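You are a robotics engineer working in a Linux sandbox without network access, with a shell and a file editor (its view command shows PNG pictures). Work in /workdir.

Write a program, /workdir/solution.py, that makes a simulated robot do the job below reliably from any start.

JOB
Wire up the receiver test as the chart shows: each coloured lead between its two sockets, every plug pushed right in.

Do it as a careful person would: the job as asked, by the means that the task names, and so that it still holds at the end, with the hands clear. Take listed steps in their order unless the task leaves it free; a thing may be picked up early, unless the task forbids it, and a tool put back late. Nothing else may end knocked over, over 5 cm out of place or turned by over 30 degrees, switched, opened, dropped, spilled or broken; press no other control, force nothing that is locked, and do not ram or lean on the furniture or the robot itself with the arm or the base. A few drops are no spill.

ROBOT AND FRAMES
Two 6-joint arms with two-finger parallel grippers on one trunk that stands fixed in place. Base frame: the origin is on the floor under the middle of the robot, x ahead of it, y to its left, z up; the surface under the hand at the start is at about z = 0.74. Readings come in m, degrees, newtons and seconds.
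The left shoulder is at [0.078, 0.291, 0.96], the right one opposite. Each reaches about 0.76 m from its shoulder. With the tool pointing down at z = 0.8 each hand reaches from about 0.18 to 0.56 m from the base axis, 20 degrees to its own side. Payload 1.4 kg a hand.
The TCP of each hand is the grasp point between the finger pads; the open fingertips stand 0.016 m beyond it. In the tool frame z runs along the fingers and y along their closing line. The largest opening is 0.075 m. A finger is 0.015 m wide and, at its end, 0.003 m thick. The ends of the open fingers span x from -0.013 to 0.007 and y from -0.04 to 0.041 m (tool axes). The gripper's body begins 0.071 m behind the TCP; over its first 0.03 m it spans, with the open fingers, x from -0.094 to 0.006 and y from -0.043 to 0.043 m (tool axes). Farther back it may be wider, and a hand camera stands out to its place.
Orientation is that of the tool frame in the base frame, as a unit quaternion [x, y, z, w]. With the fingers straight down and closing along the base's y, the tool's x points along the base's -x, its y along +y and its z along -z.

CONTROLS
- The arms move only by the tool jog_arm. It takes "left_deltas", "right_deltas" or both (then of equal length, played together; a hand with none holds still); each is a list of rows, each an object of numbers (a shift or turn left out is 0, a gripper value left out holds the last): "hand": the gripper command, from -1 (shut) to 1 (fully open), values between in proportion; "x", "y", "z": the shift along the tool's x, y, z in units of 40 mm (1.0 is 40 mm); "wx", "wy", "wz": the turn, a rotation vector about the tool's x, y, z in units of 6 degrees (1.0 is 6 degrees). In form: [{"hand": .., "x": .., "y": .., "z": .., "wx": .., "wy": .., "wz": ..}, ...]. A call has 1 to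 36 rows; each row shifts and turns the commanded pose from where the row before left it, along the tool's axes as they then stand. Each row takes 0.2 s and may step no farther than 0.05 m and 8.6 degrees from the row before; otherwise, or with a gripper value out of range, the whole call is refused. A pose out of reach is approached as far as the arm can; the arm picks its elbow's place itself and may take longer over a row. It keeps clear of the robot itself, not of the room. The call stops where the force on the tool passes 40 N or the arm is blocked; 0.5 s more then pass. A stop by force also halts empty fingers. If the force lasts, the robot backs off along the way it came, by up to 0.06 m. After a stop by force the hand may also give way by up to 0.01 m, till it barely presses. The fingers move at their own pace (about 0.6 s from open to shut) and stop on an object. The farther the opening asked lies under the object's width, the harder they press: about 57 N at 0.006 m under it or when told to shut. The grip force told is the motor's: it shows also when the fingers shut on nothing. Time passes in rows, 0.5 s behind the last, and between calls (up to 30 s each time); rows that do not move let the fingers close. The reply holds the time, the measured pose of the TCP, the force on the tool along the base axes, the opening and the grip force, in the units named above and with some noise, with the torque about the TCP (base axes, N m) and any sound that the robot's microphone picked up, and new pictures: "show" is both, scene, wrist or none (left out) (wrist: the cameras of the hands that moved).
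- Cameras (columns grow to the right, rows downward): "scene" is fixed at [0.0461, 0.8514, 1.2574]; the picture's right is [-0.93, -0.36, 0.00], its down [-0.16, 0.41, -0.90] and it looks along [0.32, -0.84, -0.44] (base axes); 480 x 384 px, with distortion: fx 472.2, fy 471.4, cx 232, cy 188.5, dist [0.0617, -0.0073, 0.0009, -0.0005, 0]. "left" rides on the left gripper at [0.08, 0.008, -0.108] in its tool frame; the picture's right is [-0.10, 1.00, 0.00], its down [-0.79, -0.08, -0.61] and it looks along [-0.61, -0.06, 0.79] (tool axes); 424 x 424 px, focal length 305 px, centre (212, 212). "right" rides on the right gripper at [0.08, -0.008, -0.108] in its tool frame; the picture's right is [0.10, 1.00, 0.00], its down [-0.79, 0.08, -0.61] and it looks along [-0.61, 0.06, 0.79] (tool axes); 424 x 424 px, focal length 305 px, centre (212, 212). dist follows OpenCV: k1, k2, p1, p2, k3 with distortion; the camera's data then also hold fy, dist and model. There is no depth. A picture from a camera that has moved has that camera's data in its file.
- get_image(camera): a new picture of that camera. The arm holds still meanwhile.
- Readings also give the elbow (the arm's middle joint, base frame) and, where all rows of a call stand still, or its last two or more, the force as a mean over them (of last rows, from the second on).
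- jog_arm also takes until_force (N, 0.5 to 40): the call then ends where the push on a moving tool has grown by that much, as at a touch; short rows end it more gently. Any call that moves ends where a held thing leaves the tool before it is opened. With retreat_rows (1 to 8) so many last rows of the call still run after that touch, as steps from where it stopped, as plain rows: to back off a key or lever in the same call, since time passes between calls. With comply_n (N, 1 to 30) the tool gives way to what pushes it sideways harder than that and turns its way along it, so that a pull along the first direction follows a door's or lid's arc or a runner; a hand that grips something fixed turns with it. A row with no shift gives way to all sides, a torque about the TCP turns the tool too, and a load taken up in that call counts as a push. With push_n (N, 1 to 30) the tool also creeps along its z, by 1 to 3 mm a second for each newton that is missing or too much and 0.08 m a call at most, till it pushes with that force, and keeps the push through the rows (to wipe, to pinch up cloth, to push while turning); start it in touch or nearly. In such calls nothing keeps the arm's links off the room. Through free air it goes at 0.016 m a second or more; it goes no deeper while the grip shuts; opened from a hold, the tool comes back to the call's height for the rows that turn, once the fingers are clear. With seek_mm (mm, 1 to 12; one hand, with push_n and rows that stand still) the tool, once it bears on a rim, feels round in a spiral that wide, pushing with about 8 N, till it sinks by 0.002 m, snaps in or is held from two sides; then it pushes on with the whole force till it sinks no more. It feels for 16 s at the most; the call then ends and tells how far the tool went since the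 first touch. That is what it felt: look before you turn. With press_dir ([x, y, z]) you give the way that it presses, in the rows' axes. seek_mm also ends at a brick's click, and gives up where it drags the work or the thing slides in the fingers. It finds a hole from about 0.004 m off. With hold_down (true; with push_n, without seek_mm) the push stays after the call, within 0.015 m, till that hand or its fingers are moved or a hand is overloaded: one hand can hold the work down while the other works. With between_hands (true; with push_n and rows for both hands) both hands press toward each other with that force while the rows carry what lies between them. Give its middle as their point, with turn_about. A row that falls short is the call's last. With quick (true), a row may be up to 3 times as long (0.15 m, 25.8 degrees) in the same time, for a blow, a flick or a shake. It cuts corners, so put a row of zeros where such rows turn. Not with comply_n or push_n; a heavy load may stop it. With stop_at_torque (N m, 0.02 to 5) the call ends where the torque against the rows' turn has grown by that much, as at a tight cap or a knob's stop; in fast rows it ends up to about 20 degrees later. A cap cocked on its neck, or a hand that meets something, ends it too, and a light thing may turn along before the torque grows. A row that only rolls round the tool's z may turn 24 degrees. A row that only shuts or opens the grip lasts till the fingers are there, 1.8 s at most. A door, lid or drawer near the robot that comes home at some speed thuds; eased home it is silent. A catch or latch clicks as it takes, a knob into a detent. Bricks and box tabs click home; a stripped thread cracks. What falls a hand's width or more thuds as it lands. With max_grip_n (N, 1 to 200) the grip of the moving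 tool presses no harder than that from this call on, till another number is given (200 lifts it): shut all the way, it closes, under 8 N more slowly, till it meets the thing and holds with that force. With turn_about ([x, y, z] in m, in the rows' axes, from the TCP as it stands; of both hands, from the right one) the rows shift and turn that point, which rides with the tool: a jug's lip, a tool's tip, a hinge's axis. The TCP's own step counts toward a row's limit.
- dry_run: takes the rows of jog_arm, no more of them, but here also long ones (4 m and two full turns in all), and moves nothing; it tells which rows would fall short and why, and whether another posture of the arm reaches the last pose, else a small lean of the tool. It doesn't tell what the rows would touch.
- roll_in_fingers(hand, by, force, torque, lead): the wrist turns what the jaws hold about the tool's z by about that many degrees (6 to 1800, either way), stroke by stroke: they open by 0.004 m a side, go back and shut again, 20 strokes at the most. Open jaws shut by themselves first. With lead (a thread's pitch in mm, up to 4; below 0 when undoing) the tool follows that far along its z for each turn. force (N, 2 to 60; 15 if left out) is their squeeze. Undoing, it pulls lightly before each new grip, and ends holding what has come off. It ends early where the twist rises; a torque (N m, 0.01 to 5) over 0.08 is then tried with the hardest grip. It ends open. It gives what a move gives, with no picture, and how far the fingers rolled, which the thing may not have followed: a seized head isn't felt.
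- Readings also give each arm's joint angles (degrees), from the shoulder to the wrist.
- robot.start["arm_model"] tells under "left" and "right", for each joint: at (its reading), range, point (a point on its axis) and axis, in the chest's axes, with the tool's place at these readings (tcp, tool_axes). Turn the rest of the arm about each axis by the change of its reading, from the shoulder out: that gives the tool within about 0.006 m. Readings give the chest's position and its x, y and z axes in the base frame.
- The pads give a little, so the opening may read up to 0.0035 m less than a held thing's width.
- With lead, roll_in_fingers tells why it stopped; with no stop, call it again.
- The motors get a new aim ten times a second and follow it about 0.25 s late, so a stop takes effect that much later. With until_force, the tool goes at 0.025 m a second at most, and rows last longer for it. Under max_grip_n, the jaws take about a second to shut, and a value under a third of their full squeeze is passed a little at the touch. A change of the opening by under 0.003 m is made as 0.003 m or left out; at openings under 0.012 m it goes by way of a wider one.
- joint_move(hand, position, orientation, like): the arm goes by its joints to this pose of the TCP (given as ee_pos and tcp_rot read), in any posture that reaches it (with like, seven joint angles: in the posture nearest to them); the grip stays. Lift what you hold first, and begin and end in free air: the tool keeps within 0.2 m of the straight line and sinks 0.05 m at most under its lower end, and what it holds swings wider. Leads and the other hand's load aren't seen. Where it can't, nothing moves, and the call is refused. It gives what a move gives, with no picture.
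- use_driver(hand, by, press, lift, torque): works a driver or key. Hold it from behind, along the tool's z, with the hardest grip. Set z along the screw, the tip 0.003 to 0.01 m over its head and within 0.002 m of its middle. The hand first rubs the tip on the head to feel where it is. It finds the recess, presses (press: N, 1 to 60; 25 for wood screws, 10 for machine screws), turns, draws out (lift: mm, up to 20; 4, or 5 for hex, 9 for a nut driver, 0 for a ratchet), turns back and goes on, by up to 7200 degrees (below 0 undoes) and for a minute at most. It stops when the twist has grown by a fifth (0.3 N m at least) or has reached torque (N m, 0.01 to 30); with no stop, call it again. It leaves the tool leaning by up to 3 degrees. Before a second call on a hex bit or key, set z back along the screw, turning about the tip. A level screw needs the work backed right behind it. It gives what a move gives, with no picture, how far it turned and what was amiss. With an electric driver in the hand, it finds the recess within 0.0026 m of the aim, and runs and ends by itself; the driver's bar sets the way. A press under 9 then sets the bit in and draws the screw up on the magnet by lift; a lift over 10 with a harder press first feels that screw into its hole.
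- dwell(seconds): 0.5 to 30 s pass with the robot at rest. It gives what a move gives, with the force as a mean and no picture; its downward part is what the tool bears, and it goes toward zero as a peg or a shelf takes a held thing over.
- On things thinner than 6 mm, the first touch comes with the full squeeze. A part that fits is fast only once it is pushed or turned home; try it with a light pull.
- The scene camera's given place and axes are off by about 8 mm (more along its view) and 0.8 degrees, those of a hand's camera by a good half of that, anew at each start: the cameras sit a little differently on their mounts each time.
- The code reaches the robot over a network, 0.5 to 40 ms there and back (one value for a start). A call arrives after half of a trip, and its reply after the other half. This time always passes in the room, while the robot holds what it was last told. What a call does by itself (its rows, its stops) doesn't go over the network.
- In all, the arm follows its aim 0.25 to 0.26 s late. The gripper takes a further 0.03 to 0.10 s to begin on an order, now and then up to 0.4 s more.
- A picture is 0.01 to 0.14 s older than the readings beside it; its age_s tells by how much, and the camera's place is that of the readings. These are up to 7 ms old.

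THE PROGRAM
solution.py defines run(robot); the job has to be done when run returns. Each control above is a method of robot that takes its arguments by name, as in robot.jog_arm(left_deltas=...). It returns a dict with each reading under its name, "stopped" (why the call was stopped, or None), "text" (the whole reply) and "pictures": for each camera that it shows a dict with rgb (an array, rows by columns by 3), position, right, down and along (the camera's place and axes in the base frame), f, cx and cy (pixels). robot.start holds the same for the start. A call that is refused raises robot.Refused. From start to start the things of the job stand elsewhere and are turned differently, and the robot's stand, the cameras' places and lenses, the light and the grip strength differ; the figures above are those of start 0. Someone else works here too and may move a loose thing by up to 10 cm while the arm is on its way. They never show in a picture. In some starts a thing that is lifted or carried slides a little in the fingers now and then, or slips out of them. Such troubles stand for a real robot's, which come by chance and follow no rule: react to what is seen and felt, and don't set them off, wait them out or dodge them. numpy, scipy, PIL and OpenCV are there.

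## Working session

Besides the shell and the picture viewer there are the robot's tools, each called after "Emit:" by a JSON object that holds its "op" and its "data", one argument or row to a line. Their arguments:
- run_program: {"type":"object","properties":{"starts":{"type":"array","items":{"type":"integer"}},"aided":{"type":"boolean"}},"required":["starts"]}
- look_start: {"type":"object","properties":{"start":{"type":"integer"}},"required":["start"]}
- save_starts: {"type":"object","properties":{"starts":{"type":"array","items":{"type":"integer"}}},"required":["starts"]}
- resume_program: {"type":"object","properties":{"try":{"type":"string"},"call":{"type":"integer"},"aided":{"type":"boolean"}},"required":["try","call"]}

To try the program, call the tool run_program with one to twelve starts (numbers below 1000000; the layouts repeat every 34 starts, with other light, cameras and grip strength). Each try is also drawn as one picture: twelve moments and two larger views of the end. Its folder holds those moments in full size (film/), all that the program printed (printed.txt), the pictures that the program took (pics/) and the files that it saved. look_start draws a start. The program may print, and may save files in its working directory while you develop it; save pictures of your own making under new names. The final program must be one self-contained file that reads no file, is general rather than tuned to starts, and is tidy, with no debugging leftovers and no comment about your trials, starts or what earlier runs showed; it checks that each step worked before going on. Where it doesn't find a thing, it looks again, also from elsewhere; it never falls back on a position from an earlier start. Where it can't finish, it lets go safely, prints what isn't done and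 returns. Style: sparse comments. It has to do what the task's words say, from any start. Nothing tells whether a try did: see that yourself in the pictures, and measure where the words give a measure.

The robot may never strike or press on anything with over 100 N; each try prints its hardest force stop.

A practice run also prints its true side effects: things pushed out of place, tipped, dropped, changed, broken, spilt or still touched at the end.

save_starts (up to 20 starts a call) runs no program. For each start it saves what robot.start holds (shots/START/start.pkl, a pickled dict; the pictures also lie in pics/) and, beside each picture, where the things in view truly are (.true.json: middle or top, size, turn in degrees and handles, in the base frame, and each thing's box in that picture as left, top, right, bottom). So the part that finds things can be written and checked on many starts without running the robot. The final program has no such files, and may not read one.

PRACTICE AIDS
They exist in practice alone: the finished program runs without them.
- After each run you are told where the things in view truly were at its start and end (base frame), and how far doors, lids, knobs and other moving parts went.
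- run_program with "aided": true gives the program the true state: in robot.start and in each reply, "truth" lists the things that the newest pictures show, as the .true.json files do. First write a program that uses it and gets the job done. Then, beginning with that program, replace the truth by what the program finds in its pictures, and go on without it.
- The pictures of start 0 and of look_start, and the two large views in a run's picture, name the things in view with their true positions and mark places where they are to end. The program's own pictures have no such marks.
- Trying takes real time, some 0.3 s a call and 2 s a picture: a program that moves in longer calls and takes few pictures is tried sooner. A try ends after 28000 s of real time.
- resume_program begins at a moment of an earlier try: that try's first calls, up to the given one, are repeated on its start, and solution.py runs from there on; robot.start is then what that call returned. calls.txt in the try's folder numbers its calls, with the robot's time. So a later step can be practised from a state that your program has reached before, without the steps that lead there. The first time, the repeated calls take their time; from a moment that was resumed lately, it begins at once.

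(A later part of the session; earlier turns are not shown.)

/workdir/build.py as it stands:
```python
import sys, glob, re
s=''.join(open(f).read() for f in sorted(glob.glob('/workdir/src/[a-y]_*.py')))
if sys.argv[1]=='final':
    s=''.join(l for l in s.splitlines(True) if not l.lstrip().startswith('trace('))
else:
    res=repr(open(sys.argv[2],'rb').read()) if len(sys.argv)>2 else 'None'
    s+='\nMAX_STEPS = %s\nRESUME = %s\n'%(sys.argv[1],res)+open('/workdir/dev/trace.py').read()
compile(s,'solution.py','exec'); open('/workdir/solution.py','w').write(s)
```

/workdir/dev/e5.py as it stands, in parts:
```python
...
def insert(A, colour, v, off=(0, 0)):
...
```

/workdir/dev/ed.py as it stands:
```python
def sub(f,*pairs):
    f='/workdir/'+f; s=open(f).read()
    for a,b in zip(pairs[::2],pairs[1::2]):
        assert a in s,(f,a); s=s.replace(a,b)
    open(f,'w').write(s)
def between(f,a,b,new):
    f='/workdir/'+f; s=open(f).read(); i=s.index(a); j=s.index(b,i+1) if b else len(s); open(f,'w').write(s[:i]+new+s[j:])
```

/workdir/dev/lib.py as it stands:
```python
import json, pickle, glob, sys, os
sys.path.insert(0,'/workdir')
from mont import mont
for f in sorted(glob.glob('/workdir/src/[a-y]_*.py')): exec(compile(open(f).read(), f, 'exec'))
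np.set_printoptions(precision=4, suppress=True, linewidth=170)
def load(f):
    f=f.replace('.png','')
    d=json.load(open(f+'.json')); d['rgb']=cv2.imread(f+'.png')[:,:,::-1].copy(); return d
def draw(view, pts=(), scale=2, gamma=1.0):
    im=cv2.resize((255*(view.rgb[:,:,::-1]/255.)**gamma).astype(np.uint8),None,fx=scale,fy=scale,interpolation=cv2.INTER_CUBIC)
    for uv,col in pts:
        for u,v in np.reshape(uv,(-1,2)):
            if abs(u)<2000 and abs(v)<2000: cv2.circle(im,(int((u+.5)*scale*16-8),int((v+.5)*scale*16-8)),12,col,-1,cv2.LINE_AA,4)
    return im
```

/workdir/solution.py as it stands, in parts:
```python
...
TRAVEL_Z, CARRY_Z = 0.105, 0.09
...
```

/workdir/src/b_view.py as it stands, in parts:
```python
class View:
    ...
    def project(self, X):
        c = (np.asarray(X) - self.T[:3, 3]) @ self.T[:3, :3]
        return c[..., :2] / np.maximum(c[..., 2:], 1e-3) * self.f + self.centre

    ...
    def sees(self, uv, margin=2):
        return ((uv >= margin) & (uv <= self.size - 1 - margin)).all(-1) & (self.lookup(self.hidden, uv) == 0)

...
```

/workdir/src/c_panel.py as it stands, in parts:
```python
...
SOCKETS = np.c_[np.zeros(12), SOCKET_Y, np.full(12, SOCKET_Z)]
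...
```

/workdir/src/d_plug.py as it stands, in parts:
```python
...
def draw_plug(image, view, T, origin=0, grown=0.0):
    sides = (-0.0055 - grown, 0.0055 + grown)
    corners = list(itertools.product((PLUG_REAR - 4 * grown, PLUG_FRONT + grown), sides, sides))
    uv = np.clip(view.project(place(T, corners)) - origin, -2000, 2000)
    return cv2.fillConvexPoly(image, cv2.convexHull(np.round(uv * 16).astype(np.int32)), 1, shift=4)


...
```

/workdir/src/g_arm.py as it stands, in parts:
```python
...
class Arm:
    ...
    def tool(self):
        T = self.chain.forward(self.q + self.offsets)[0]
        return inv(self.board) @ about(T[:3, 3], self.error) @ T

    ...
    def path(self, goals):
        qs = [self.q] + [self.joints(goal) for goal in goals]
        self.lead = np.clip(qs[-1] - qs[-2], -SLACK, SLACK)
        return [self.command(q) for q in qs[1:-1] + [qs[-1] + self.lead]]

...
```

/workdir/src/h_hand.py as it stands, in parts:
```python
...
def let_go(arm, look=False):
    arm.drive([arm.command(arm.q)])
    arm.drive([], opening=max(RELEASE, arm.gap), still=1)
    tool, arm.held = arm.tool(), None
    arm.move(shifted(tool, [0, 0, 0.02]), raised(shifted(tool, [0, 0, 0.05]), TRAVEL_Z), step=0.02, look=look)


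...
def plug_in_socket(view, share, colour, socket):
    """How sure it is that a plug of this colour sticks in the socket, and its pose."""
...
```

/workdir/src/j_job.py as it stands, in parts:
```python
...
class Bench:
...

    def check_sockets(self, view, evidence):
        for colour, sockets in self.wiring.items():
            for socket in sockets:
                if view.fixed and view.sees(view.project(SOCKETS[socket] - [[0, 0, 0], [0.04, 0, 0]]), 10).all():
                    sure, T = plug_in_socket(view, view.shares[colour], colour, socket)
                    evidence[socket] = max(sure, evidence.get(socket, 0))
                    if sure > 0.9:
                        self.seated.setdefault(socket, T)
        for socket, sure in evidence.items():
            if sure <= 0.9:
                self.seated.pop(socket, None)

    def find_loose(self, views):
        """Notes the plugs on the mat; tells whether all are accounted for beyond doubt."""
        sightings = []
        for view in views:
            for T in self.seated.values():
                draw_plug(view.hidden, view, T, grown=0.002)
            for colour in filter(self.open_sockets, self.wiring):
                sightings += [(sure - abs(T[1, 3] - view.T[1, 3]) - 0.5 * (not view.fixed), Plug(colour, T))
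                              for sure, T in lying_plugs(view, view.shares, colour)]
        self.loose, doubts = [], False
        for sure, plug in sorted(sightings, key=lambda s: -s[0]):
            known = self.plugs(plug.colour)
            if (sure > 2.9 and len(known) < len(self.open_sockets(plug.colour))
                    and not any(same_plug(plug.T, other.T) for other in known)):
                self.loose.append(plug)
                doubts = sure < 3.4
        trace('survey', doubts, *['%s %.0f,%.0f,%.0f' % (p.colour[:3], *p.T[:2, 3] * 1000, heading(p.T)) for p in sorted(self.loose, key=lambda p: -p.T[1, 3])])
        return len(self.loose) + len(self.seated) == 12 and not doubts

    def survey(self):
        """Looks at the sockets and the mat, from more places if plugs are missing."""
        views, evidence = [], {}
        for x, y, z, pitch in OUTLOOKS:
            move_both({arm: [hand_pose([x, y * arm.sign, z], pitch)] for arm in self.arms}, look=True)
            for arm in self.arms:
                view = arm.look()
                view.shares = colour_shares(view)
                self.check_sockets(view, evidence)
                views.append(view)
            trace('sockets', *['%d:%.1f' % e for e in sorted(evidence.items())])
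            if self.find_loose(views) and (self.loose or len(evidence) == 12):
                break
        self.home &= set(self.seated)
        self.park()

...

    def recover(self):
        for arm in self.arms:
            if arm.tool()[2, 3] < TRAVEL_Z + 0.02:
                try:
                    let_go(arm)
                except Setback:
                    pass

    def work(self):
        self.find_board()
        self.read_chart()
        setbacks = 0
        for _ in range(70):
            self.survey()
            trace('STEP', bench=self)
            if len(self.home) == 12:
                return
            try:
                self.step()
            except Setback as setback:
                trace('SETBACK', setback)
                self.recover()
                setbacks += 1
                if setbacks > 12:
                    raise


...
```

```bash
cd /workdir; cat src/g_arm.py src/h_hand.py
```

```text
class Setback(Exception):
    """A step did not work; the hand lets go and the job is planned anew."""


def off_base(T):
    """A commanded pose, moved ahead as far as it takes to keep a low hand camera off the robot's own base."""
    x, _, z = place(T, CAMERA)
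    return shifted(T, [max(0, BASE_FRONT - x), 0, 0]) if T[2, 3] < 0.9 and z < T[2, 3] + 0.1 else T


class Arm:
    """Moves one hand in the board frame, correcting its readings by what its camera sees of the panels."""

    def __init__(self, robot, side):
        self.robot, self.side, self.sign = robot, side, 1 if side == 'left' else -1
        chest = pose(robot.start['chest position'], upright(np.array(robot.start['chest axes']).T))
        self.chain = Chain(robot.start['arm_model'][side], chest)
        self.take(robot.start)
        self.aim = self.read
        self.board, self.offsets, self.error, self.mount = np.eye(4), np.zeros(6), np.zeros(6), None
        self.sag, self.lead, self.drift, self.held, self.lost = np.zeros(6), np.zeros(6), np.zeros(2), None, False
        self.spread = np.diag(np.square([0.03, 0.03, 0.06] + [0.035] * 6))

    def take(self, reply):
        self.reply, self.gap = reply, reply[self.side + '_finger_gap']
        self.holding = 0.008 < self.gap < 0.0135 and reply[self.side + '_finger_force'] > 12
        self.read = pose(reply[self.side + '_ee_pos'], Rotation.from_quat(reply[self.side + '_tcp_rot']).as_matrix())
        self.q = self.chain.solve(self.read, np.radians(reply[self.side + '_joint angles'])[Chain.JOINTS])

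    def tool(self):
        T = self.chain.forward(self.q + self.offsets)[0]
        return inv(self.board) @ about(T[:3, 3], self.error) @ T

    def joints(self, tool):
        T = self.board @ tool
        return self.chain.solve(about(T[:3, 3], -self.error) @ T, self.q + self.offsets) - self.offsets

    def learn(self, tool):
        """Updates the board's place and the joints' offsets from the tool's true pose; the rest is kept as a local error."""
        for update in (True, False):
            true, (T, J) = self.board @ tool, self.chain.forward(self.q + self.offsets)
            self.error = np.r_[true[:3, 3] - T[:3, 3], rotvec(true[:3, :3] @ T[:3, :3].T)]
            if update:
                x, y, _ = true[:3, 3] - self.board[:3, 3]
                H = np.c_[[[-1, 0, y], [0, -1, -x], [0, 0, 0], [0, 0, 0], [0, 0, 0], [0, 0, -1]], J]
                gain = self.spread @ H.T @ inv(H @ self.spread @ H.T + np.diag(np.square([0.005] * 3 + [0.02] * 3)))
                step, self.spread = gain @ self.error, self.spread - gain @ H @ self.spread
                self.board = about(self.board[:3, 3], np.r_[step[:2], 0, 0, 0, step[2]]) @ self.board
                self.offsets = self.offsets + step[3:]

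    def rows(self, poses, step=0.04, spin=8.0):
        rows, at = [], self.aim
        for goal in poses:
            shift, twist = goal[:3, 3] - at[:3, 3], rotvec(at[:3, :3].T @ goal[:3, :3])
            n = int(max(np.linalg.norm(shift) / step, np.degrees(np.linalg.norm(twist)) / spin)) + 1
            for k in range(n):
                R = at[:3, :3] @ Rotation.from_rotvec(twist * k / n).as_matrix()
                rows.append(dict(zip(ROW_KEYS, (np.r_[shift @ R, twist] / ROW_UNITS / n).tolist())))
            at = goal
        return rows

    def follow(self, rows, short):
        """Keeps track of the commanded pose; short is how far, in metres and degrees, the last row fell short."""
        for k, row in enumerate(rows, 1):
            step = np.array([row.get(key, 0) for key in ROW_KEYS]) * ROW_UNITS
            if k == len(rows) and short:
                length = np.linalg.norm(step[:3]) + 0.1 * np.linalg.norm(step[3:])
                step *= 1 - min(1, (float(short[0]) + 0.1 * np.radians(float(short[1]))) / (length + 1e-9))
            self.aim = self.aim @ about(np.zeros(3), step)

    def command(self, q, push=0.0):
        """The pose to ask for so that the soft joints stand at q while the held plug is pushed towards the panels."""
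        if push:
            T, J = self.chain.forward(q + self.offsets)
            force = self.board[:3, 0] * push
            lever = np.zeros(3) if self.held is None else T[:3, :3] @ place(self.held, [PIN_TIP, 0, 0])
            q = q + J.T @ np.r_[force, np.cross(lever, force)] / STIFFNESS
        return off_base(self.chain.forward(q + self.sag)[0])

    def path(self, goals):
        qs = [self.q] + [self.joints(goal) for goal in goals]
        self.lead = np.clip(qs[-1] - qs[-2], -SLACK, SLACK)
        return [self.command(q) for q in qs[1:-1] + [qs[-1] + self.lead]]

    def reaches(self, goals, push=0.0):
        qs = [self.joints(goal) for goal in goals]
        for q, goal in zip(qs, goals):
            true = self.chain.forward(q + self.offsets)[0][:3, 3] + self.error[:3]
            cramped = not np.allclose(self.command(q), self.chain.forward(q + self.sag)[0])
            if cramped or np.linalg.norm(true - (self.board @ goal)[:3, 3]) > 0.001:
                return False
        poses = [self.command(q) for q in qs] + [self.command(qs[-1], push)]
        try:
            reply = self.robot.dry_run(**{self.side + '_deltas': self.rows(poses, 1, 170)})
        except self.robot.Refused:
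            return False
        trace('dry', self.side, np.round(goals[-1][:3, 3] * 1000), reply['text'].replace('\n', ' ')[:260])
        return 'every row is in reach' in reply['text']

    def drive(self, poses, step=0.04, opening=None, look=False, still=0):
        """Runs through commanded poses; tells why it ended early, if it did."""
        rows = self.rows(poses, step) + [{} for _ in range(still)]
        if opening is not None:
            rows[0]['hand'] = 2 * opening / WIDEST - 1
        return play({self: rows}, look)

    def note_sag(self):
        """Learns from a move that ended in free air how far the joints trail their command."""
        lag = self.chain.solve(self.aim, self.q) - self.sag - self.lead - self.q
        if self.lost or np.abs(lag).max() > 0.05:
            self.aim, self.lost = self.chain.forward(self.q + self.sag + self.lead)[0], False
            trace('RESYNC', self.side, np.round(np.degrees(lag), 1))
        else:
            self.sag = self.sag + 0.4 * np.clip(lag, -0.03, 0.03)
        trace('   lag', self.side, np.round(np.degrees(lag), 2), np.round(np.degrees(self.sag), 2))

    def move(self, *goals, free=True, **how):
        hitch = self.drive(self.path(goals), **how)
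        trace('move', self.side, np.round(goals[-1][:3, 3] * 1000), 'off', np.round((self.tool() - goals[-1])[:3, 3] * 1000, 1), hitch)
        if hitch:
            raise Setback(hitch)
        if free:
            self.note_sag()

    def settle(self, goal, allowed):
        """Nudges the joints through their friction until the tool is within the allowed distances of the goal."""
        spent = 0
        for _ in range(3):
            tool = self.tool()
            miss = goal[:3, 3] - tool[:3, 3]
            spent += np.linalg.norm(miss)
            if np.linalg.norm(miss / allowed) < 1 or spent > 0.012:
                return
            weights = np.r_[np.min(allowed) / np.array(allowed), 0.05, 0.05, 0.05]
            A = self.chain.forward(self.q)[1] * weights[:, None]
            b = np.r_[miss, rotvec(goal[:3, :3] @ tool[:3, :3].T)] * weights
            dq = np.linalg.solve(A.T @ A + 1e-4 * np.eye(6), A.T @ b)
            aim = self.chain.solve(self.aim, self.q) - self.sag
            lead = np.maximum((aim - self.q) * np.sign(dq), 0.7 * SLACK) * np.sign(dq)
            self.drive([self.command(np.where(np.abs(dq) * np.linalg.norm(A, axis=0) > 0.0002, self.q + dq + lead, aim))])
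            trace('  settle', np.round((self.tool() - goal)[:3, 3] * 1000, 1))

    def picture(self):
        pictures = self.reply.get('pictures') or {}
        view = View(pictures.pop(self.side, None) or self.robot.get_image(camera=self.side)['pictures'][self.side])
        view.gap = self.gap
        return view

    def look(self, learn=True, within=1.0):
        """A picture, placed in the board frame."""
        view, tool = self.picture(), self.tool()
        view.T = tool @ self.mount
        view.hidden = finger_mask(view, tool, self.gap)
        board = track_board(view, np.eye(4))
        view.fixed = board is not None and np.linalg.norm(place(board, tool[:3, 3]) - tool[:3, 3]) < within
        if view.fixed:
            view.T = inv(board) @ view.T
        view.tool = view.T @ inv(self.mount)
        trace('look', self.side, view.fixed, np.round((view.tool - tool)[:3, 3] * 1000, 1), np.round(np.degrees(rotvec(view.tool[:3, :3] @ tool[:3, :3].T)), 1), view=view)
        if view.fixed and learn:
            self.learn(view.tool)
        return view


def play(moves, look=False):
    """Plays each arm's rows together; tells why they ended early, if they did."""
    robot, count = next(iter(moves)).robot, max(map(len, moves.values()))
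    for first in range(0, count, 36):
        last = min(first + 36, count)
        batch = {arm: (rows + [{}] * count)[first:last] for arm, rows in moves.items()}
        reply = robot.jog_arm(**{arm.side + '_deltas': rows for arm, rows in batch.items()},
                              show='wrist' if look and last == count else 'none')
        shorts = re.findall(r'(\w+) hand out of reach.*?row (\d+).*?short by ([\d.]+) m and ([\d.]+)', reply['text'])
        played = min([int(row) for _, row, _, _ in shorts] + [36])
        hitch = reply['stopped'] or ('a pose is out of reach' if 'hand out of reach' in reply['text'] else None)
        for arm, rows in batch.items():
            arm.take(reply)
            arm.follow(rows[:played], next((short[2:] for short in shorts if short[0] == arm.side), None))
            arm.aim, arm.lost = arm.read if reply['stopped'] else arm.aim, arm.lost or bool(hitch)
        if hitch:
            return hitch
    return None


def move_both(goals, **how):
    hitch = play({arm: arm.rows(arm.path(poses)) for arm, poses in goals.items()}, **how)
    trace('both', hitch)
    for arm in goals if not hitch else ():
        arm.note_sag()


def grip(pitch, tip):
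    """The tool's pose on a lying plug, with the fingertips at tip along it and just clear of the mat."""
    s, c = np.sin(np.radians(pitch)), np.cos(np.radians(pitch))
    return hand_pose([tip - 0.016 * s + 0.0014 * c, 0, 0.016 * c + max(0.0067 * s, -0.0043 * s) - 0.0032], pitch)


def raised(T, height):
    return shifted(T, [0, 0, max(0, height - T[2, 3])])


def clears_boxes(tool):
    corners = np.array([[-0.004, 0.014, 0.016], [-0.094, 0.043, -0.071], [-0.094, 0.055, -0.11], [0.007, 0.055, -0.07],
                        [0.1, 0.03, -0.09], [0.007, 0.014, 0.016]])
    hull = np.linspace(corners, np.roll(corners, 1, 0), 30).reshape(-1, 3)
    x, _, z = place(tool, np.r_[hull, hull * [1, -1, 1]]).T
    return not ((x > -0.003) & (z < BOX_TOP + 0.003) | (x > 0.01) & (z < BOX_TOP + 0.018)).any()


def unrolled(T):
    return pose(T[:3, 3], turn('z', heading(T)) @ turn('y', -np.degrees(np.arcsin(T[2, 0]))))


def between_fingers(T):
    """A plug's pose in the tool frame, squared up as the fingers will have it."""
    return pose(T[:3, 3] * [1, 0, 1], turn('y', np.degrees(np.arctan2(-T[2, 0], T[0, 0]))))


def straddle(T, hold, obstacles):
    """The opening and sideways shift that put each finger midway between the plug and its neighbour."""
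    x, y, _ = place(inv(T), obstacles).T
    beside = (x > hold[0, 3] - 0.008) & (x < hold[0, 3] + 0.018)
    left, right = ((np.min(side * y[beside & (side * y > 0.011)], initial=0.025) + PLUG_HALF) / 2 - 0.0013 for side in (1, -1))
    return left + right, (left - right) / 2


def aim_at(arm, colour, T):
    """The plug's pose as the hand's camera sees it now."""
    view = arm.look()
    T, found, seen = fit_plug(view, colour, T, (0.0002, 0.003, 0.003, 0.003, 0.005, 0.1), (6, 4, 3, 2, 1.5))
    trace('plug', np.round(T[:3, 3] * 1000, 1), np.round(np.degrees(rotvec(T[:3, :3])), 1), found, seen, truth=(arm, colour, T), draw=(view, T))
    if found <= 0.25 * seen:
        raise Setback('the %s plug is not where it was' % colour)
    return unrolled(T)


def pick(arm, plug, hold, obstacles):
    """Grips a plug and notes its pose in the tool frame."""
    opening, aside = straddle(plug.T, hold, obstacles)
    around = shifted(hold, [0, aside, 0])
    above = shifted(plug.T @ around, [0, 0, 0.05])
    arm.move(raised(above, TRAVEL_Z), above, opening=opening, look=True)
    T = aim_at(arm, plug.colour, plug.T)
    for _ in range(3):
        arm.move(shifted(T @ around, [0, 0, 0.017]), step=0.02, look=True)
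        T = aim_at(arm, plug.colour, T)
        arm.settle(shifted(T @ around, [0, 0, 0.017]), [0.004, 0.002, 0.006])
        arm.move(T @ around, step=0.01, free=False)
        arm.settle(T @ around, [0.0015, 0.003, 0.0015])
        if (arm.tool() - T @ around)[2, 3] < 0.003:
            break
        trace('BLOCKED', np.round((arm.tool() - T @ around)[:3, 3] * 1000, 1))
    else:
        raise Setback('the fingers do not get down beside the %s plug' % plug.colour)
    arm.drive([], opening=0, still=1, look=True)
    view = arm.look(within=0.003)
    held = refit_held(view, plug.colour, between_fingers(inv(view.tool) @ T))
    trace('gripped', arm.gap, round(opening * 1000), round(aside * 1000, 1), np.round((inv(held) - hold)[:3, 3] * 1000, 1), truth=(arm, plug.colour, view.tool @ held), draw=(view, view.tool @ held))
    if not arm.holding or (np.abs(inv(held) - hold)[:3, 3] > 0.004).any():
        raise Setback('the fingers did not close well on the %s plug' % plug.colour)
    arm.held = held


def carry(arm, colour, goal):
    """Takes the hand with its plug to a pose by way of the free air above the cords."""
    arm.move(raised(arm.tool(), CARRY_Z), raised(goal, CARRY_Z), goal, step=0.025, look=True)
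    if not arm.holding:
        raise Setback('the %s plug slipped out' % colour)
    view = arm.look()
    before, arm.held = arm.held, refit_held(view, colour, arm.held)
    trace('held', np.round((inv(before) @ arm.held)[:3, 3] * 1000, 1), np.round(np.degrees(rotvec((inv(before) @ arm.held)[:3, :3])), 1), truth=(arm, colour, view.tool @ arm.held), draw=(view, view.tool @ arm.held))
    return view


def refit_held(view, colour, held):
    """Where the plug sits in the fingers now."""
    fits = []
    for z in (0, -0.002, 0.002):
        guess = view.tool @ held @ pose([0, 0, z])
        T, found, seen = fit_plug(view, colour, guess, (0.0002, 0.0002, 0.002, 0.001, 0.006, 0.001), (3, 2, 1.5))
        fits.append((found - 2 * bool(z), T))
    trace('  refit', [f[0] for f in fits], seen)
    return between_fingers(inv(view.tool) @ max(fits, key=lambda f: f[0])[1])


def let_go(arm, look=False):
    arm.drive([arm.command(arm.q)])
    arm.drive([], opening=max(RELEASE, arm.gap), still=1)
    tool, arm.held = arm.tool(), None
    arm.move(shifted(tool, [0, 0, 0.02]), raised(shifted(tool, [0, 0, 0.05]), TRAVEL_Z), step=0.02, look=look)


def lay(arm, colour, goal):
    above = shifted(goal, [0, 0, 0.02])
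    carry(arm, colour, above)
    arm.settle(above, [0.003, 0.0015, 0.004])
    arm.move(goal, step=0.01, free=False)
    let_go(arm)


def socket_pose(view, socket):
    """The boxes stand loose, so each is fitted by itself."""
    mine = np.abs(PANEL[0][:, 1] - BOX_Y[(socket + 2) // 4]) < 0.08
    best = 25, np.eye(4)
    for x in (0, -0.004, 0.004, -0.008, 0.008, -0.012):
        T, found, seen = align([(view, view.smooth.min(-1))], rigid(PANEL[0][mine], PANEL[1][mine]), pose([x, 0, 0]),
                               SOCKETS[socket], [0.001, 0.002, 1e-5, 1e-5, 1e-5, 0.01], (3, 2, 1.5))
        best = max(best, (len(found) - 6 * bool(x), T), key=lambda fit: fit[0])
        if len(found) > 0.5 * seen:
            break
    return best[1] @ pose(SOCKETS[socket])


def plug_in_socket(view, share, colour, socket):
    """How sure it is that a plug of this colour sticks in the socket, and its pose."""
    hole = socket_pose(view, socket)
    fits = [fit_plug(view, colour, hole @ pose([x, 0, 0]), (0.002, 0.0002, 0.0002, 0.1, 0.005, 0.005), (3, 2, 1.5))
            for x in np.arange(HOME, TOUCHING, -0.003)]
    T, found, seen = max(fits, key=lambda fit: fit[1])
    return found / max(seen, 1) + share[draw_plug(np.zeros_like(view.hidden), view, T) > 0].mean(), T


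def press(arm, poses, still=0):
    """Tells whether the plug was heard to snap in."""
    arm.drive(poses, look=True, still=still)
    return 'snap' in arm.reply['text']


def peck(arm, tool_at):
    """Draws back, brings the pin to the panel with every joint turning one way, and presses lightly."""
    touch = arm.joints(tool_at(TOUCHING + 0.002))
    way = (touch - arm.joints(tool_at(TOUCHING - 0.008))) / 0.01
    lead = SLACK * np.sign(way)
    back = arm.command(touch - np.sign(way) * np.maximum(0.01 * np.abs(way), 0.014) - lead)
    near, there = (arm.command(touch + d * way + lead) for d in (-0.005, 0))
    firm = [arm.command(touch + lead, 3), arm.command(touch + 0.003 * way + lead, 7)]
    return press(arm, [back, back, near, near, there, there] + firm, still=1)


def push(arm, hole, tip, rock):
    """Pushes the plug in, rocks it so that it cannot bind, and eases off again within one call."""
    def command(x, force, pitch=0.0, yaw=0.0):
        plug = hole @ about([0.006, 0, 0], np.radians([0, 0, 0, 0, pitch, yaw])) @ pose([x, *tip[1:]])
        return arm.command(arm.joints(plug @ inv(arm.held)), force)

    poses = [command(min(HOME, TOUCHING + force / 750), force) for force in (10, 14, 18, PUSH_FORCE)]
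    poses += [command(HOME, PUSH_FORCE, rock * np.sin(2 * a), rock * np.sin(a)) for a in np.linspace(0, 2 * np.pi, 13)]
    poses += [command(HOME, force) for force in (17, 12, 7, 2)]
    trace('push', PUSH_FORCE, rock)
    return press(arm, poses)


def pin_tip(arm, colour, socket):
    """A picture, the socket's pose in it, and where the held plug's pin ends from the socket's mouth."""
    if not arm.holding:
        raise Setback('the %s plug slipped out' % colour)
    view = arm.look(learn=False)
    trace('  refit would', np.round((inv(arm.held) @ refit_held(view, colour, arm.held))[:3, 3] * 1000, 1))
    hole = socket_pose(view, socket)
    tip = place(inv(hole) @ view.tool @ arm.held, [PIN_TIP, 0, 0])
    trace('tip', np.round(tip * 1000, 1), 'drift', np.round(arm.drift * 1000, 1), np.round(np.degrees(rotvec((inv(hole) @ view.tool @ arm.held)[:3, :3])), 1), truth=(arm, colour, view.tool @ arm.held), draw=(view, view.tool @ arm.held))
    return view, hole, tip


def push_home(arm, colour, socket, view, hole, tip):
    """Pushes while the pin goes on in; tells whether it snapped, and how deep it is."""
    first = tip[0]
    for rock in (0.9, 1.4, 2.0):
        arm.learn(view.tool)
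        if push(arm, hole, tip, rock):
            return True, HOME - TOUCHING
        view, hole, tip = pin_tip(arm, colour, socket)
        if arm.reply['stopped'] or tip[0] < min(first + 0.002, 0.006):
            break
    return False, tip[0]


def seat(arm, colour, socket):
    """Pecks until the pin is in, then pushes; after each miss the picture and the places tried guide the next peck."""
    hole = socket_pose(carry(arm, colour, pose(SOCKETS[socket] + [STANDOFF, 0, 0]) @ inv(arm.held)), socket)
    steps = np.arange(-24, 25) * 0.00025
    grid = np.stack(np.meshgrid(steps, steps), -1)
    belief, target = (1 + ((grid / [0.001, 0.0016]) ** 2).sum(-1)) ** -2.5, np.zeros(2)

    def tool_at(x):
        return hole @ pose([x, *(target - arm.drift)]) @ inv(arm.held)

    for attempt in range(8):
        if peck(arm, tool_at):
            return True
        if arm.reply['stopped']:
            break
        view, hole, tip = pin_tip(arm, colour, socket)
        if tip[0] > 0.002 and np.linalg.norm(tip[1:]) < 0.006:
            error = arm.board, arm.offsets, arm.error
            snapped, depth = push_home(arm, colour, socket, view, hole, tip)
            if depth > 0.006:
                return snapped
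            arm.board, arm.offsets, arm.error = error
        sight = place(hole, tip) - view.T[:3, 3]
        slide = -0.7 * np.clip(tip[0], -0.002, 0.004) * sight / sight[0]
        arm.held = shifted(arm.held, slide @ view.tool[:3, :3] * [1, 0, 1])
        tip = tip + slide
        arm.drift = arm.drift + max(1 / (attempt + 1.2), 0.5) * (tip[1:] - target)
        if np.linalg.norm(arm.drift) > 0.014:
            break
        belief = belief * (1 - 0.9 * np.exp(-(np.linalg.norm(grid - tip[1:], axis=-1) / 0.0013) ** 4))
        target = grid.reshape(-1, 2)[cv2.GaussianBlur(belief, (0, 0), 3).argmax()]
    arm.drift = np.zeros(2)
    arm.move(shifted(arm.tool(), [-0.02, 0, 0]), step=0.01)
    raise Setback('the %s plug found no hole' % colour)
```

```bash
cd /workdir; cat dev/t24.py; cat dev/ed.py; cat dev/sm.sh; cat dev/lg.sh; cat dev/pushes.py; ls runs
```

```text
import sys; sys.path.insert(0,'dev')
from show import *
import lib; lib.trace=lambda *a,**k:None
names='red black black red yellow green yellow green blue white white blue'.split()
R={}
for run in sorted(sum([glob.glob('runs/'+g) for g in sys.argv[1:]],[])):
    pend=[]; views=[]
    for l in open(run+'/log.txt'):
        w=l.split()
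        if len(w)<3: continue
        if w[2]=='look': pend.append((int(w[-1][1:]),w[4]=='True'))
        if w[2]=='survey': views+=pend[-2:]
        if w[2]=='STEP':
            S=pickle.load(open(run+'/state%02d.pkl'%int(w[3]),'rb'))
            for n,fx in views[:6] if int(w[3])%4==0 or len(S['home'])==12 else []:
                v=getview(run,n); sh=colour_shares(v)
                for s in (1,2,9,10,4,11):
                    if not fx or not v.sees(v.project(SOCKETS[s]+[[0,0,0],[-.04,0,0]]),10).all(): continue
                    sure,T=plug_in_socket(v,sh[names[s]],names[s],s)
                    m=draw_plug(np.zeros_like(v.hidden),v,T); ring=(cv2.dilate(m,np.ones((11,11)))-cv2.dilate(m,np.ones((3,3))))>0
                    fill=sh[names[s]][m>0].mean(); rg=sh[names[s]][ring].mean()
                    R.setdefault((names[s],s in S['home']),[]).append((sure-fill,fill,rg,sure,sure-0.7*rg))
            views=[]
for k in sorted(R):
    a=np.array(R[k]); print(k,len(a),*[np.round(np.percentile(a[:,i],[0,3,50,97,100]),2) for i in range(5)])
def sub(f,*pairs):
    f='/workdir/'+f; s=open(f).read()
    for a,b in zip(pairs[::2],pairs[1::2]):
        assert a in s,(f,a); s=s.replace(a,b)
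    open(f,'w').write(s)
def between(f,a,b,new):
    f='/workdir/'+f; s=open(f).read(); i=s.index(a); j=s.index(b,i+1) if b else len(s); open(f,'w').write(s[:i]+new+s[j:])
#!/bin/bash
# one line per step: dev/sm.sh '021_*'
for d in /workdir/runs/$1; do echo "== $(basename $d)"; python3 - $d/log.txt "${2:-0}" <<'P'
import sys,re
out=[]; cur=''; n=0
for l in open(sys.argv[1]):
    w=l.split()
    if len(w)<3: continue
    k=w[2]; r=' '.join(w[3:])
    if k=='STEP': out.append(cur); cur='%s@%s'%(w[3],w[0])
    elif k in('SHIFT','SEAT','AGAIN'): cur+=' '+k+' '+re.sub(r'[\[\].]','',r).replace('left','L').replace('right','R').replace('  ',' ')
    elif k=='gripped': cur+=' g(%s)'%','.join(str(round(float(x))) for x in re.search(r'\[(.*?)\]',r)[1].split()[::2])
    elif k=='held':
        m=[float(x) for x in re.search(r'\[(.*?)\]',r)[1].split()]; t=re.search(r'true-est \[(.*?)\] (\S+)',r)
        if max(map(abs,m))>1 or (t and max(abs(float(x)) for x in t[1].split())>2.5): cur+=' HELD%s%s'%(m[::2],t and t[1]+'/'+t[2])
    elif k=='tip': cur+=' t%d'%round(float(re.search(r'\[(.*?)\]',r)[1].split()[0]))
    elif k=='push': cur+=' P'
    elif k=='inspect': cur+=' i%s'%re.search(r'\[(.*?)\]',r)[1].split()[0]
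    elif k=='chart': cur+=' c'+('-' if 'None' in r else '+')
    elif k=='TEXT': cur+=' snap' if 'snap' in r else ' <'+r[:28]+'>'
    elif k in('SETBACK','STOPPED','BLOCKED'): cur+=' '+k+' '+r[:75]
    elif k=='look' and w[4]=='False': cur+=' nofix'+w[-1]
    elif k=='survey': cur+=' s'+(str(len(w[4:])//2) if w[3]=='False' else '?')
    elif k=='END' or k=='Traceback': cur+='\n'+' '.join(w)
out.append(cur)
if sys.argv[2]=='1': out=[o for o in out if re.search(r'c-|SETBACK|STOPPED|BLOCKED|AGAIN|HELD|<|END|Trace| s\S+ s|(t-?\d+ .*){4}|P.*P',o)]
print('\n'.join(out))
P
done
#!/bin/bash
# compact log: dev/lg.sh 018_start8 [from regex]
grep -v -e ' dry ' -e ' both None' -e ' look .* True' -e ' settle' -e ' lag ' -e ' refit' -e 'move .* None' /workdir/runs/$1/log.txt | sed -n "/${2:-.}/,\$p" | cut -c1-${3:-200} | tr -s ' '
import sys,glob,re,collections
C=collections.Counter(); rows=[]
for g in sys.argv[1:]:
  for f in sorted(glob.glob('/workdir/runs/%s/log.txt'%g)):
    L=[l.split() for l in open(f) if len(l.split())>2]
    for i,w in enumerate(L):
        if w[2] in('SEAT','AGAIN'): cur=(w[-2],w[-1][0])
        if w[2]=='tip': tip=' '.join(w[3:])
        if w[2]=='push':
            nxt=[x for x in L[i+1:i+8] if int(x[0])==int(w[0])+1]
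            snap=any('snap' in x for x in nxt); st=[x for x in nxt if x[2]=='STOPPED']
            C[(w[3],w[4],snap,bool(st))]+=1
            if not snap or st:
                t2=[' '.join(x[3:]) for x in nxt if x[2]=='tip']
                cl=lambda t:re.sub(r' drift \[.*?\]','',t.split('|')[0])
                rows.append((f.split('/')[-2],cur,w[3],'snap' if snap else '-',st and 'BLOCK row '+st[0][6],cl(tip),'->',t2 and cl(t2[0])))
for k in sorted(C): print(k,C[k])
for r in rows: print(*r)
003_start0
004_start0
005_start0
006_start0
006_start2
007_start0
008_start0
009_start0
010_start8
011_start8
012_start8
013_start8
014_start8
015_start8
016_start1
016_start12
016_start14
016_start18
016_start21
016_start25
016_start3
016_start30
016_start33
016_start5
016_start7
016_start9
017_start8
018_start8
019_start8
020_start8
021_start1
021_start14
021_start3
021_start8
022_start34
022_start38
022_start41
022_start43
022_start45
022_start52
022_start56
022_start59
022_start64
022_start67
023_start4
024_start43
025_start43
```

```bash
cd /workdir; cat > /tmp/e.py <<'E'
import sys; sys.path.insert(0,'/workdir/dev')
from ed import *
sub('src/h_hand.py','''    return found / max(seen, 1) + share[draw_plug(np.zeros_like(view.hidden), view, T) > 0].mean(), T
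''','''    body = draw_plug(np.zeros_like(view.hidden), view, T)
    ring = cv2.dilate(body, np.ones((11, 11))) > cv2.dilate(body, np.ones((3, 3)))
    return found / max(seen, 1) + share[body > 0].mean() - 0.7 * share[ring].mean(), T
''')
between('src/j_job.py','    def check_sockets','    def find_loose','''    def check_sockets(self, view, evidence):
        for colour, sockets in self.wiring.items():
            for socket in sockets:
                if view.fixed and view.sees(view.project(SOCKETS[socket] - [[0, 0, 0], [0.04, 0, 0]]), 10).all():
                    sighting = plug_in_socket(view, view.shares[colour], colour, socket)
                    evidence[socket] = max(sighting, evidence.get(socket, sighting), key=lambda s: s[0])
        for socket, (sure, T) in evidence.items():
            if sure > 0.75:
                self.seated[socket] = T
            else:
                self.seated.pop(socket, None)

''')
sub('src/j_job.py',"""'%d:%.1f' % e for e in sorted(evidence.items())""","""'%d:%.2f/%.1f' % (k, e[0], e[1][0, 3] * 1000) for k, e in sorted(evidence.items())""")
between('src/j_job.py','    def recover','    def work','''    def recover(self):
        """Lets go and lifts any hand that is still down."""
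        for arm in self.arms:
            for last in (False, False, True):
                try:
                    if arm.tool()[2, 3] < TRAVEL_Z - 0.01 or arm.holding:
                        let_go(arm)
                except Setback:
                    if last:
                        raise

''')
E
python3 /tmp/e.py; python3 build.py 40
```

```text
(no output)
```

Emit:
{"op": "run_program", "data": {
  "starts": [72,79,68,86,74,93,87,70],
  "aided": true
}}

```text
start 72: the program ran to its end; ended at 591 s after 391 calls; force stops 1, the hardest at 46 N; side effects: none; picture: runs/026_start72/film.png
truly, at the start (base frame, m): red test lead middle [0.236, 0.353, 0.753]; red banana plug middle [0.324, 0.383, 0.756], turned -89.0 degrees; red banana plug middle [0.324, 0.325, 0.756], turned -89.0 degrees; black test lead middle [0.239, 0.133, 0.753]; black banana plug middle [0.326, 0.163, 0.756], turned -89.0 degrees; black banana plug middle [0.327, 0.105, 0.756], turned -89.0 degrees; yellow test lead middle [0.238, 0.243, 0.753]; yellow banana plug middle [0.325, 0.273, 0.756], turned -89.0 degrees; yellow banana plug middle [0.326, 0.215, 0.756], turned -89.0 degrees; green test lead middle [0.242, -0.087, 0.753]; green banana plug middle [0.329, -0.057, 0.756], turned -89.0 degrees; green banana plug middle [0.33, -0.115, 0.756], turned -89.0 degrees; blue test lead middle [0.24, 0.023, 0.753]; blue banana plug middle [0.328, 0.053, 0.756], turned -89.0 degrees; blue banana plug middle [0.328, -0.005, 0.756], turned -89.0 degrees; white test lead middle [0.243, -0.197, 0.753]
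truly, at the end (base frame, m): red test lead middle [0.303, 0.247, 0.792]; red banana plug middle [0.379, 0.184, 0.802], turned -90.0 degrees; red banana plug middle [0.377, 0.311, 0.802], turned -89.0 degrees; black test lead middle [0.294, 0.231, 0.791]; black banana plug middle [0.378, 0.272, 0.802], turned -89.0 degrees; black banana plug middle [0.378, 0.224, 0.802], turned -89.0 degrees; yellow test lead middle [0.305, 0.096, 0.789]; yellow banana plug middle [0.38, 0.056, 0.802], turned -90.0 degrees; yellow banana plug middle [0.379, 0.144, 0.802], turned -89.0 degrees; green test lead middle [0.304, 0.062, 0.793]; green banana plug middle [0.381, 0.016, 0.802], turned -90.0 degrees; green banana plug middle [0.379, 0.104, 0.802], turned -89.0 degrees; blue test lead middle [0.3, -0.089, 0.79]; blue banana plug middle [0.381, -0.024, 0.802], turned -89.0 degrees; blue banana plug middle [0.383, -0.152, 0.802], turned -90.0 degrees; white test lead middle [0.295, -0.089, 0.791]
Plugs seated: 12 of 12

start 79: the program ran to its end; ended at 518 s after 362 calls; force stops 0; side effects: none; picture: runs/026_start79/film.png
truly, at the start (base frame, m): red test lead middle [0.235, 0.236, 0.753]; red banana plug middle [0.322, 0.266, 0.756], turned -89.0 degrees; red banana plug middle [0.323, 0.208, 0.756], turned -89.0 degrees; black test lead middle [0.239, 0.016, 0.753]; black banana plug middle [0.326, 0.046, 0.756], turned -89.0 degrees; black banana plug middle [0.327, -0.012, 0.756], turned -89.0 degrees; yellow test lead middle [0.237, 0.126, 0.753]; yellow banana plug middle [0.324, 0.156, 0.756], turned -89.0 degrees; yellow banana plug middle [0.325, 0.098, 0.756], turned -89.0 degrees; green test lead middle [0.243, -0.204, 0.753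]; green banana plug middle [0.33, -0.174, 0.756], turned -89.0 degrees; green banana plug middle [0.331, -0.232, 0.756], turned -89.0 degrees; blue test lead middle [0.241, -0.094, 0.753]; blue banana plug middle [0.328, -0.064, 0.756], turned -89.0 degrees; blue banana plug middle [0.329, -0.122, 0.756], turned -89.0 degrees; white test lead middle [0.244, -0.314, 0.753]
truly, at the end (base frame, m): red test lead middle [0.302, 0.132, 0.792]; red banana plug middle [0.377, 0.068, 0.802], turned -90.0 degrees; red banana plug middle [0.375, 0.195, 0.802], turned -89.0 degrees; black test lead middle [0.292, 0.116, 0.791]; black banana plug middle [0.376, 0.155, 0.802], turned -89.0 degrees; black banana plug middle [0.377, 0.107, 0.802], turned -89.0 degrees; yellow test lead middle [0.304, -0.021, 0.789]; yellow banana plug middle [0.38, -0.061, 0.802], turned -89.0 degrees; yellow banana plug middle [0.378, 0.027, 0.802], turned -89.0 degrees; green test lead middle [0.304, -0.055, 0.792]; green banana plug middle [0.38, -0.1, 0.802], turned -89.0 degrees; green banana plug middle [0.379, -0.013, 0.802], turned -89.0 degrees; blue test lead middle [0.3, -0.203, 0.796]; blue banana plug middle [0.381, -0.141, 0.802], turned -89.0 degrees; blue banana plug middle [0.383, -0.269, 0.802], turned -89.0 degrees; white test lead middle [0.302, -0.202, 0.79]
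Plugs seated: 12 of 12

start 68: the program ran to its end; ended at 477 s after 333 calls; force stops 0; side effects: none; picture: runs/026_start68/film.png
truly, at the start (base frame, m): red test lead middle [0.244, 0.302, 0.753]; red banana plug middle [0.332, 0.33, 0.756], turned -90.0 degrees; red banana plug middle [0.331, 0.272, 0.756], turned -90.0 degrees; black test lead middle [0.243, 0.082, 0.753]; black banana plug middle [0.33, 0.11, 0.756], turned -90.0 degrees; black banana plug middle [0.33, 0.052, 0.756], turned -90.0 degrees; yellow test lead middle [0.243, 0.192, 0.753]; yellow banana plug middle [0.331, 0.22, 0.756], turned -90.0 degrees; yellow banana plug middle [0.331, 0.162, 0.756], turned -90.0 degrees; green test lead middle [0.241, -0.138, 0.753]; green banana plug middle [0.329, -0.11, 0.756], turned -90.0 degrees; green banana plug middle [0.329, -0.168, 0.756], turned -90.0 degrees; blue test lead middle [0.242, -0.028, 0.753]; blue banana plug middle [0.33, 0.0, 0.756], turned -90.0 degrees; blue banana plug middle [0.329, -0.058, 0.756], turned -90.0 degrees; white test lead middle [0.241, -0.248, 0.753]
truly, at the end (base frame, m): red test lead middle [0.31, 0.194, 0.799]; red banana plug middle [0.383, 0.13, 0.802], turned -91.0 degrees; red banana plug middle [0.384, 0.258, 0.802], turned -90.0 degrees; black test lead middle [0.298, 0.194, 0.786]; black banana plug middle [0.383, 0.218, 0.802], turned -90.0 degrees; black banana plug middle [0.383, 0.17, 0.802], turned -90.0 degrees; yellow test lead middle [0.308, 0.044, 0.789]; yellow banana plug middle [0.382, 0.002, 0.802], turned -91.0 degrees; yellow banana plug middle [0.382, 0.09, 0.802], turned -90.0 degrees; green test lead middle [0.306, 0.01, 0.792]; green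 banana plug middle [0.381, -0.038, 0.802], turned -91.0 degrees; green banana plug middle [0.382, 0.05, 0.802], turned -90.0 degrees; blue test lead middle [0.298, -0.137, 0.8]; blue banana plug middle [0.381, -0.078, 0.802], turned -90.0 degrees; blue banana plug middle [0.38, -0.206, 0.802], turned -91.0 degrees; white test lead middle [0.299, -0.133, 0.796]
Plugs seated: 12 of 12

start 86: the program ran to its end; ended at 421 s after 280 calls; force stops 0; side effects: none; picture: runs/026_start86/film.png
truly, at the start (base frame, m): red test lead middle [0.271, 0.362, 0.753]; red banana plug middle [0.36, 0.386, 0.756], turned -93.0 degrees; red banana plug middle [0.356, 0.328, 0.756], turned -93.0 degrees; black test lead middle [0.258, 0.142, 0.753]; black banana plug middle [0.347, 0.166, 0.756], turned -93.0 degrees; black banana plug middle [0.344, 0.108, 0.756], turned -93.0 degrees; yellow test lead middle [0.265, 0.252, 0.753]; yellow banana plug middle [0.353, 0.276, 0.756], turned -93.0 degrees; yellow banana plug middle [0.35, 0.218, 0.756], turned -93.0 degrees; green test lead middle [0.246, -0.078, 0.753]; green banana plug middle [0.335, -0.054, 0.756], turned -93.0 degrees; green banana plug middle [0.332, -0.112, 0.756], turned -93.0 degrees; blue test lead middle [0.252, 0.032, 0.753]; blue banana plug middle [0.341, 0.056, 0.756], turned -93.0 degrees; blue banana plug middle [0.338, -0.002, 0.756], turned -93.0 degrees; white test lead middle [0.24, -0.187, 0.753]
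truly, at the end (base frame, m): red test lead middle [0.331, 0.25, 0.799]; red banana plug middle [0.401, 0.183, 0.802], turned -93.0 degrees; red banana plug middle [0.407, 0.311, 0.802], turned -93.0 degrees; black test lead middle [0.319, 0.251, 0.786]; black banana plug middle [0.405, 0.271, 0.802], turned -93.0 degrees; black banana plug middle [0.403, 0.223, 0.802], turned -93.0 degrees; yellow test lead middle [0.322, 0.1, 0.789]; yellow banana plug middle [0.393, 0.055, 0.802], turned -94.0 degrees; yellow banana plug middle [0.398, 0.143, 0.802], turned -93.0 degrees; green test lead middle [0.318, 0.067, 0.792]; green banana plug middle [0.391, 0.016, 0.802], turned -94.0 degrees; green banana plug middle [0.396, 0.103, 0.802], turned -93.0 degrees; blue test lead middle [0.304, -0.084, 0.79]; blue banana plug middle [0.389, -0.025, 0.802], turned -93.0 degrees; blue banana plug middle [0.382, -0.152, 0.802], turned -93.0 degrees; white test lead middle [0.299, -0.084, 0.79]
Plugs seated: 12 of 12

start 74: the program ran to its end; ended at 412 s after 268 calls; force stops 0; side effects: none; picture: runs/026_start74/film.png
truly, at the start (base frame, m): red test lead middle [0.387, 0.34, 0.753]; red banana plug middle [0.474, 0.371, 0.756], turned -89.0 degrees; red banana plug middle [0.475, 0.313, 0.756], turned -89.0 degrees; black test lead middle [0.392, 0.12, 0.753]; black banana plug middle [0.479, 0.151, 0.756], turned -89.0 degrees; black banana plug middle [0.48, 0.093, 0.756], turned -89.0 degrees; yellow test lead middle [0.39, 0.23, 0.753]; yellow banana plug middle [0.477, 0.261, 0.756], turned -89.0 degrees; yellow banana plug middle [0.478, 0.203, 0.756], turned -89.0 degrees; green test lead middle [0.397, -0.099, 0.753];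 green banana plug middle [0.484, -0.069, 0.756], turned -89.0 degrees; green banana plug middle [0.485, -0.127, 0.756], turned -89.0 degrees; blue test lead middle [0.395, 0.011, 0.753]; blue banana plug middle [0.481, 0.041, 0.756], turned -89.0 degrees; blue banana plug middle [0.483, -0.017, 0.756], turned -89.0 degrees; white test lead middle [0.399, -0.209, 0.753]
truly, at the end (base frame, m): red test lead middle [0.457, 0.234, 0.799]; red banana plug middle [0.531, 0.173, 0.802], turned -89.0 degrees; red banana plug middle [0.528, 0.3, 0.802], turned -88.0 degrees; black test lead middle [0.444, 0.234, 0.786]; black banana plug middle [0.529, 0.26, 0.802], turned -89.0 degrees; black banana plug middle [0.53, 0.212, 0.802], turned -89.0 degrees; yellow test lead middle [0.458, 0.084, 0.789]; yellow banana plug middle [0.534, 0.045, 0.802], turned -89.0 degrees; yellow banana plug middle [0.532, 0.132, 0.802], turned -88.0 degrees; green test lead middle [0.458, 0.05, 0.792]; green banana plug middle [0.534, 0.005, 0.802], turned -89.0 degrees; green banana plug middle [0.533, 0.092, 0.802], turned -88.0 degrees; blue test lead middle [0.455, -0.102, 0.789]; blue banana plug middle [0.535, -0.036, 0.802], turned -88.0 degrees; blue banana plug middle [0.538, -0.163, 0.802], turned -89.0 degrees; white test lead middle [0.45, -0.101, 0.79]
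Plugs seated: 12 of 12

start 93: the program ran to its end; ended at 417 s after 267 calls; force stops 0; side effects: none; picture: runs/026_start93/film.png
truly, at the start (base frame, m): red test lead middle [0.383, 0.151, 0.753]; red banana plug middle [0.471, 0.18, 0.756], turned -90.0 degrees; red banana plug middle [0.47, 0.122, 0.756], turned -90.0 degrees; black test lead middle [0.382, -0.069, 0.753]; black banana plug middle [0.47, -0.04, 0.756], turned -90.0 degrees; black banana plug middle [0.469, -0.098, 0.756], turned -90.0 degrees; yellow test lead middle [0.383, 0.041, 0.753]; yellow banana plug middle [0.47, 0.07, 0.756], turned -90.0 degrees; yellow banana plug middle [0.47, 0.012, 0.756], turned -90.0 degrees; green test lead middle [0.381, -0.289, 0.753]; green banana plug middle [0.469, -0.26, 0.756], turned -90.0 degrees; green banana plug middle [0.468, -0.318, 0.756], turned -90.0 degrees; blue test lead middle [0.382, -0.179, 0.753]; blue banana plug middle [0.469, -0.15, 0.756], turned -90.0 degrees; blue banana plug middle [0.469, -0.208, 0.756], turned -90.0 degrees; white test lead middle [0.381, -0.399, 0.753]
truly, at the end (base frame, m): red test lead middle [0.449, 0.043, 0.799]; red banana plug middle [0.522, -0.02, 0.802], turned -91.0 degrees; red banana plug middle [0.523, 0.107, 0.802], turned -90.0 degrees; black test lead middle [0.437, 0.043, 0.786]; black banana plug middle [0.522, 0.067, 0.802], turned -90.0 degrees; black banana plug middle [0.522, 0.019, 0.802], turned -90.0 degrees; yellow test lead middle [0.447, -0.108, 0.789]; yellow banana plug middle [0.521, -0.149, 0.802], turned -91.0 degrees; yellow banana plug middle [0.522, -0.061, 0.802], turned -90.0 degrees; green test lead middle [0.446, -0.141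, 0.792]; green banana plug middle [0.521, -0.189, 0.802], turned -91.0 degrees; green banana plug middle [0.522, -0.101, 0.802], turned -90.0 degrees; blue test lead middle [0.439, -0.292, 0.789]; blue banana plug middle [0.521, -0.229, 0.802], turned -90.0 degrees; blue banana plug middle [0.52, -0.357, 0.802], turned -90.0 degrees; white test lead middle [0.434, -0.292, 0.789]
Plugs seated: 12 of 12

start 87: the program ran to its end; ended at 407 s after 262 calls; force stops 0; side effects: none; picture: runs/026_start87/film.png
truly, at the start (base frame, m): red test lead middle [0.381, 0.292, 0.753]; red banana plug middle [0.468, 0.321, 0.756], turned -90.0 degrees; red banana plug middle [0.468, 0.263, 0.756], turned -90.0 degrees; black test lead middle [0.382, 0.072, 0.753]; black banana plug middle [0.469, 0.101, 0.756], turned -90.0 degrees; black banana plug middle [0.469, 0.043, 0.756], turned -90.0 degrees; yellow test lead middle [0.381, 0.182, 0.753]; yellow banana plug middle [0.469, 0.211, 0.756], turned -90.0 degrees; yellow banana plug middle [0.469, 0.153, 0.756], turned -90.0 degrees; green test lead middle [0.383, -0.148, 0.753]; green banana plug middle [0.47, -0.119, 0.756], turned -90.0 degrees; green banana plug middle [0.47, -0.177, 0.756], turned -90.0 degrees; blue test lead middle [0.382, -0.038, 0.753]; blue banana plug middle [0.469, -0.009, 0.756], turned -90.0 degrees; blue banana plug middle [0.47, -0.067, 0.756], turned -90.0 degrees; white test lead middle [0.383, -0.258, 0.753]
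truly, at the end (base frame, m): red test lead middle [0.447, 0.187, 0.792]; red banana plug middle [0.521, 0.122, 0.802], turned -90.0 degrees; red banana plug middle [0.52, 0.249, 0.802], turned -89.0 degrees; black test lead middle [0.437, 0.17, 0.791]; black banana plug middle [0.521, 0.209, 0.802], turned -90.0 degrees; black banana plug middle [0.521, 0.161, 0.802], turned -90.0 degrees; yellow test lead middle [0.447, 0.034, 0.789]; yellow banana plug middle [0.521, -0.007, 0.802], turned -90.0 degrees; green test lead middle [0.446, 0.0, 0.792]; green banana plug middle [0.522, -0.047, 0.802], turned -90.0 degrees; green banana plug middle [0.521, 0.041, 0.802], turned -89.0 degrees; blue test lead middle [0.44, -0.151, 0.79]; blue banana plug middle [0.522, -0.087, 0.802], turned -89.0 degrees; blue banana plug middle [0.522, -0.215, 0.802], turned -90.0 degrees; white test lead middle [0.435, -0.151, 0.791]; white banana plug middle [0.522, -0.127, 0.802], turned -90.0 degrees
Plugs seated: 12 of 12

start 70: the program ran to its end; ended at 386 s after 251 calls; force stops 0; side effects: none; picture: runs/026_start70/film.png
truly, at the start (base frame, m): red test lead middle [0.381, 0.364, 0.753]; red banana plug middle [0.469, 0.393, 0.756], turned -90.0 degrees; red banana plug middle [0.468, 0.335, 0.756], turned -90.0 degrees; black test lead middle [0.38, 0.144, 0.753]; black banana plug middle [0.468, 0.173, 0.756], turned -90.0 degrees; black banana plug middle [0.468, 0.115, 0.756], turned -90.0 degrees; yellow test lead middle [0.381, 0.254, 0.753]; yellow banana plug middle [0.468, 0.283, 0.756], turned -90.0 degrees; yellow banana plug middle [0.468, 0.225, 0.756], turned -90.0 degrees; green test lead middle [0.379, -0.076, 0.753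]; green banana plug middle [0.467, -0.047, 0.756], turned -90.0 degrees; green banana plug middle [0.467, -0.105, 0.756], turned -90.0 degrees; blue test lead middle [0.38, 0.034, 0.753]; blue banana plug middle [0.467, 0.063, 0.756], turned -90.0 degrees; blue banana plug middle [0.467, 0.005, 0.756], turned -90.0 degrees; white test lead middle [0.379, -0.186, 0.753]
truly, at the end (base frame, m): red test lead middle [0.447, 0.255, 0.799]; red banana plug middle [0.52, 0.192, 0.802], turned -90.0 degrees; red banana plug middle [0.52, 0.32, 0.802], turned -90.0 degrees; black test lead middle [0.435, 0.256, 0.786]; black banana plug middle [0.52, 0.28, 0.802], turned -90.0 degrees; black banana plug middle [0.52, 0.232, 0.802], turned -90.0 degrees; yellow test lead middle [0.445, 0.105, 0.789]; yellow banana plug middle [0.52, 0.064, 0.802], turned -91.0 degrees; yellow banana plug middle [0.52, 0.152, 0.802], turned -90.0 degrees; green test lead middle [0.444, 0.072, 0.792]; green banana plug middle [0.519, 0.025, 0.802], turned -91.0 degrees; green banana plug middle [0.52, 0.112, 0.802], turned -90.0 degrees; blue test lead middle [0.437, -0.08, 0.79]; blue banana plug middle [0.519, -0.016, 0.802], turned -90.0 degrees; blue banana plug middle [0.519, -0.144, 0.802], turned -90.0 degrees; white test lead middle [0.433, -0.079, 0.791]
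Plugs seated: 12 of 12
```

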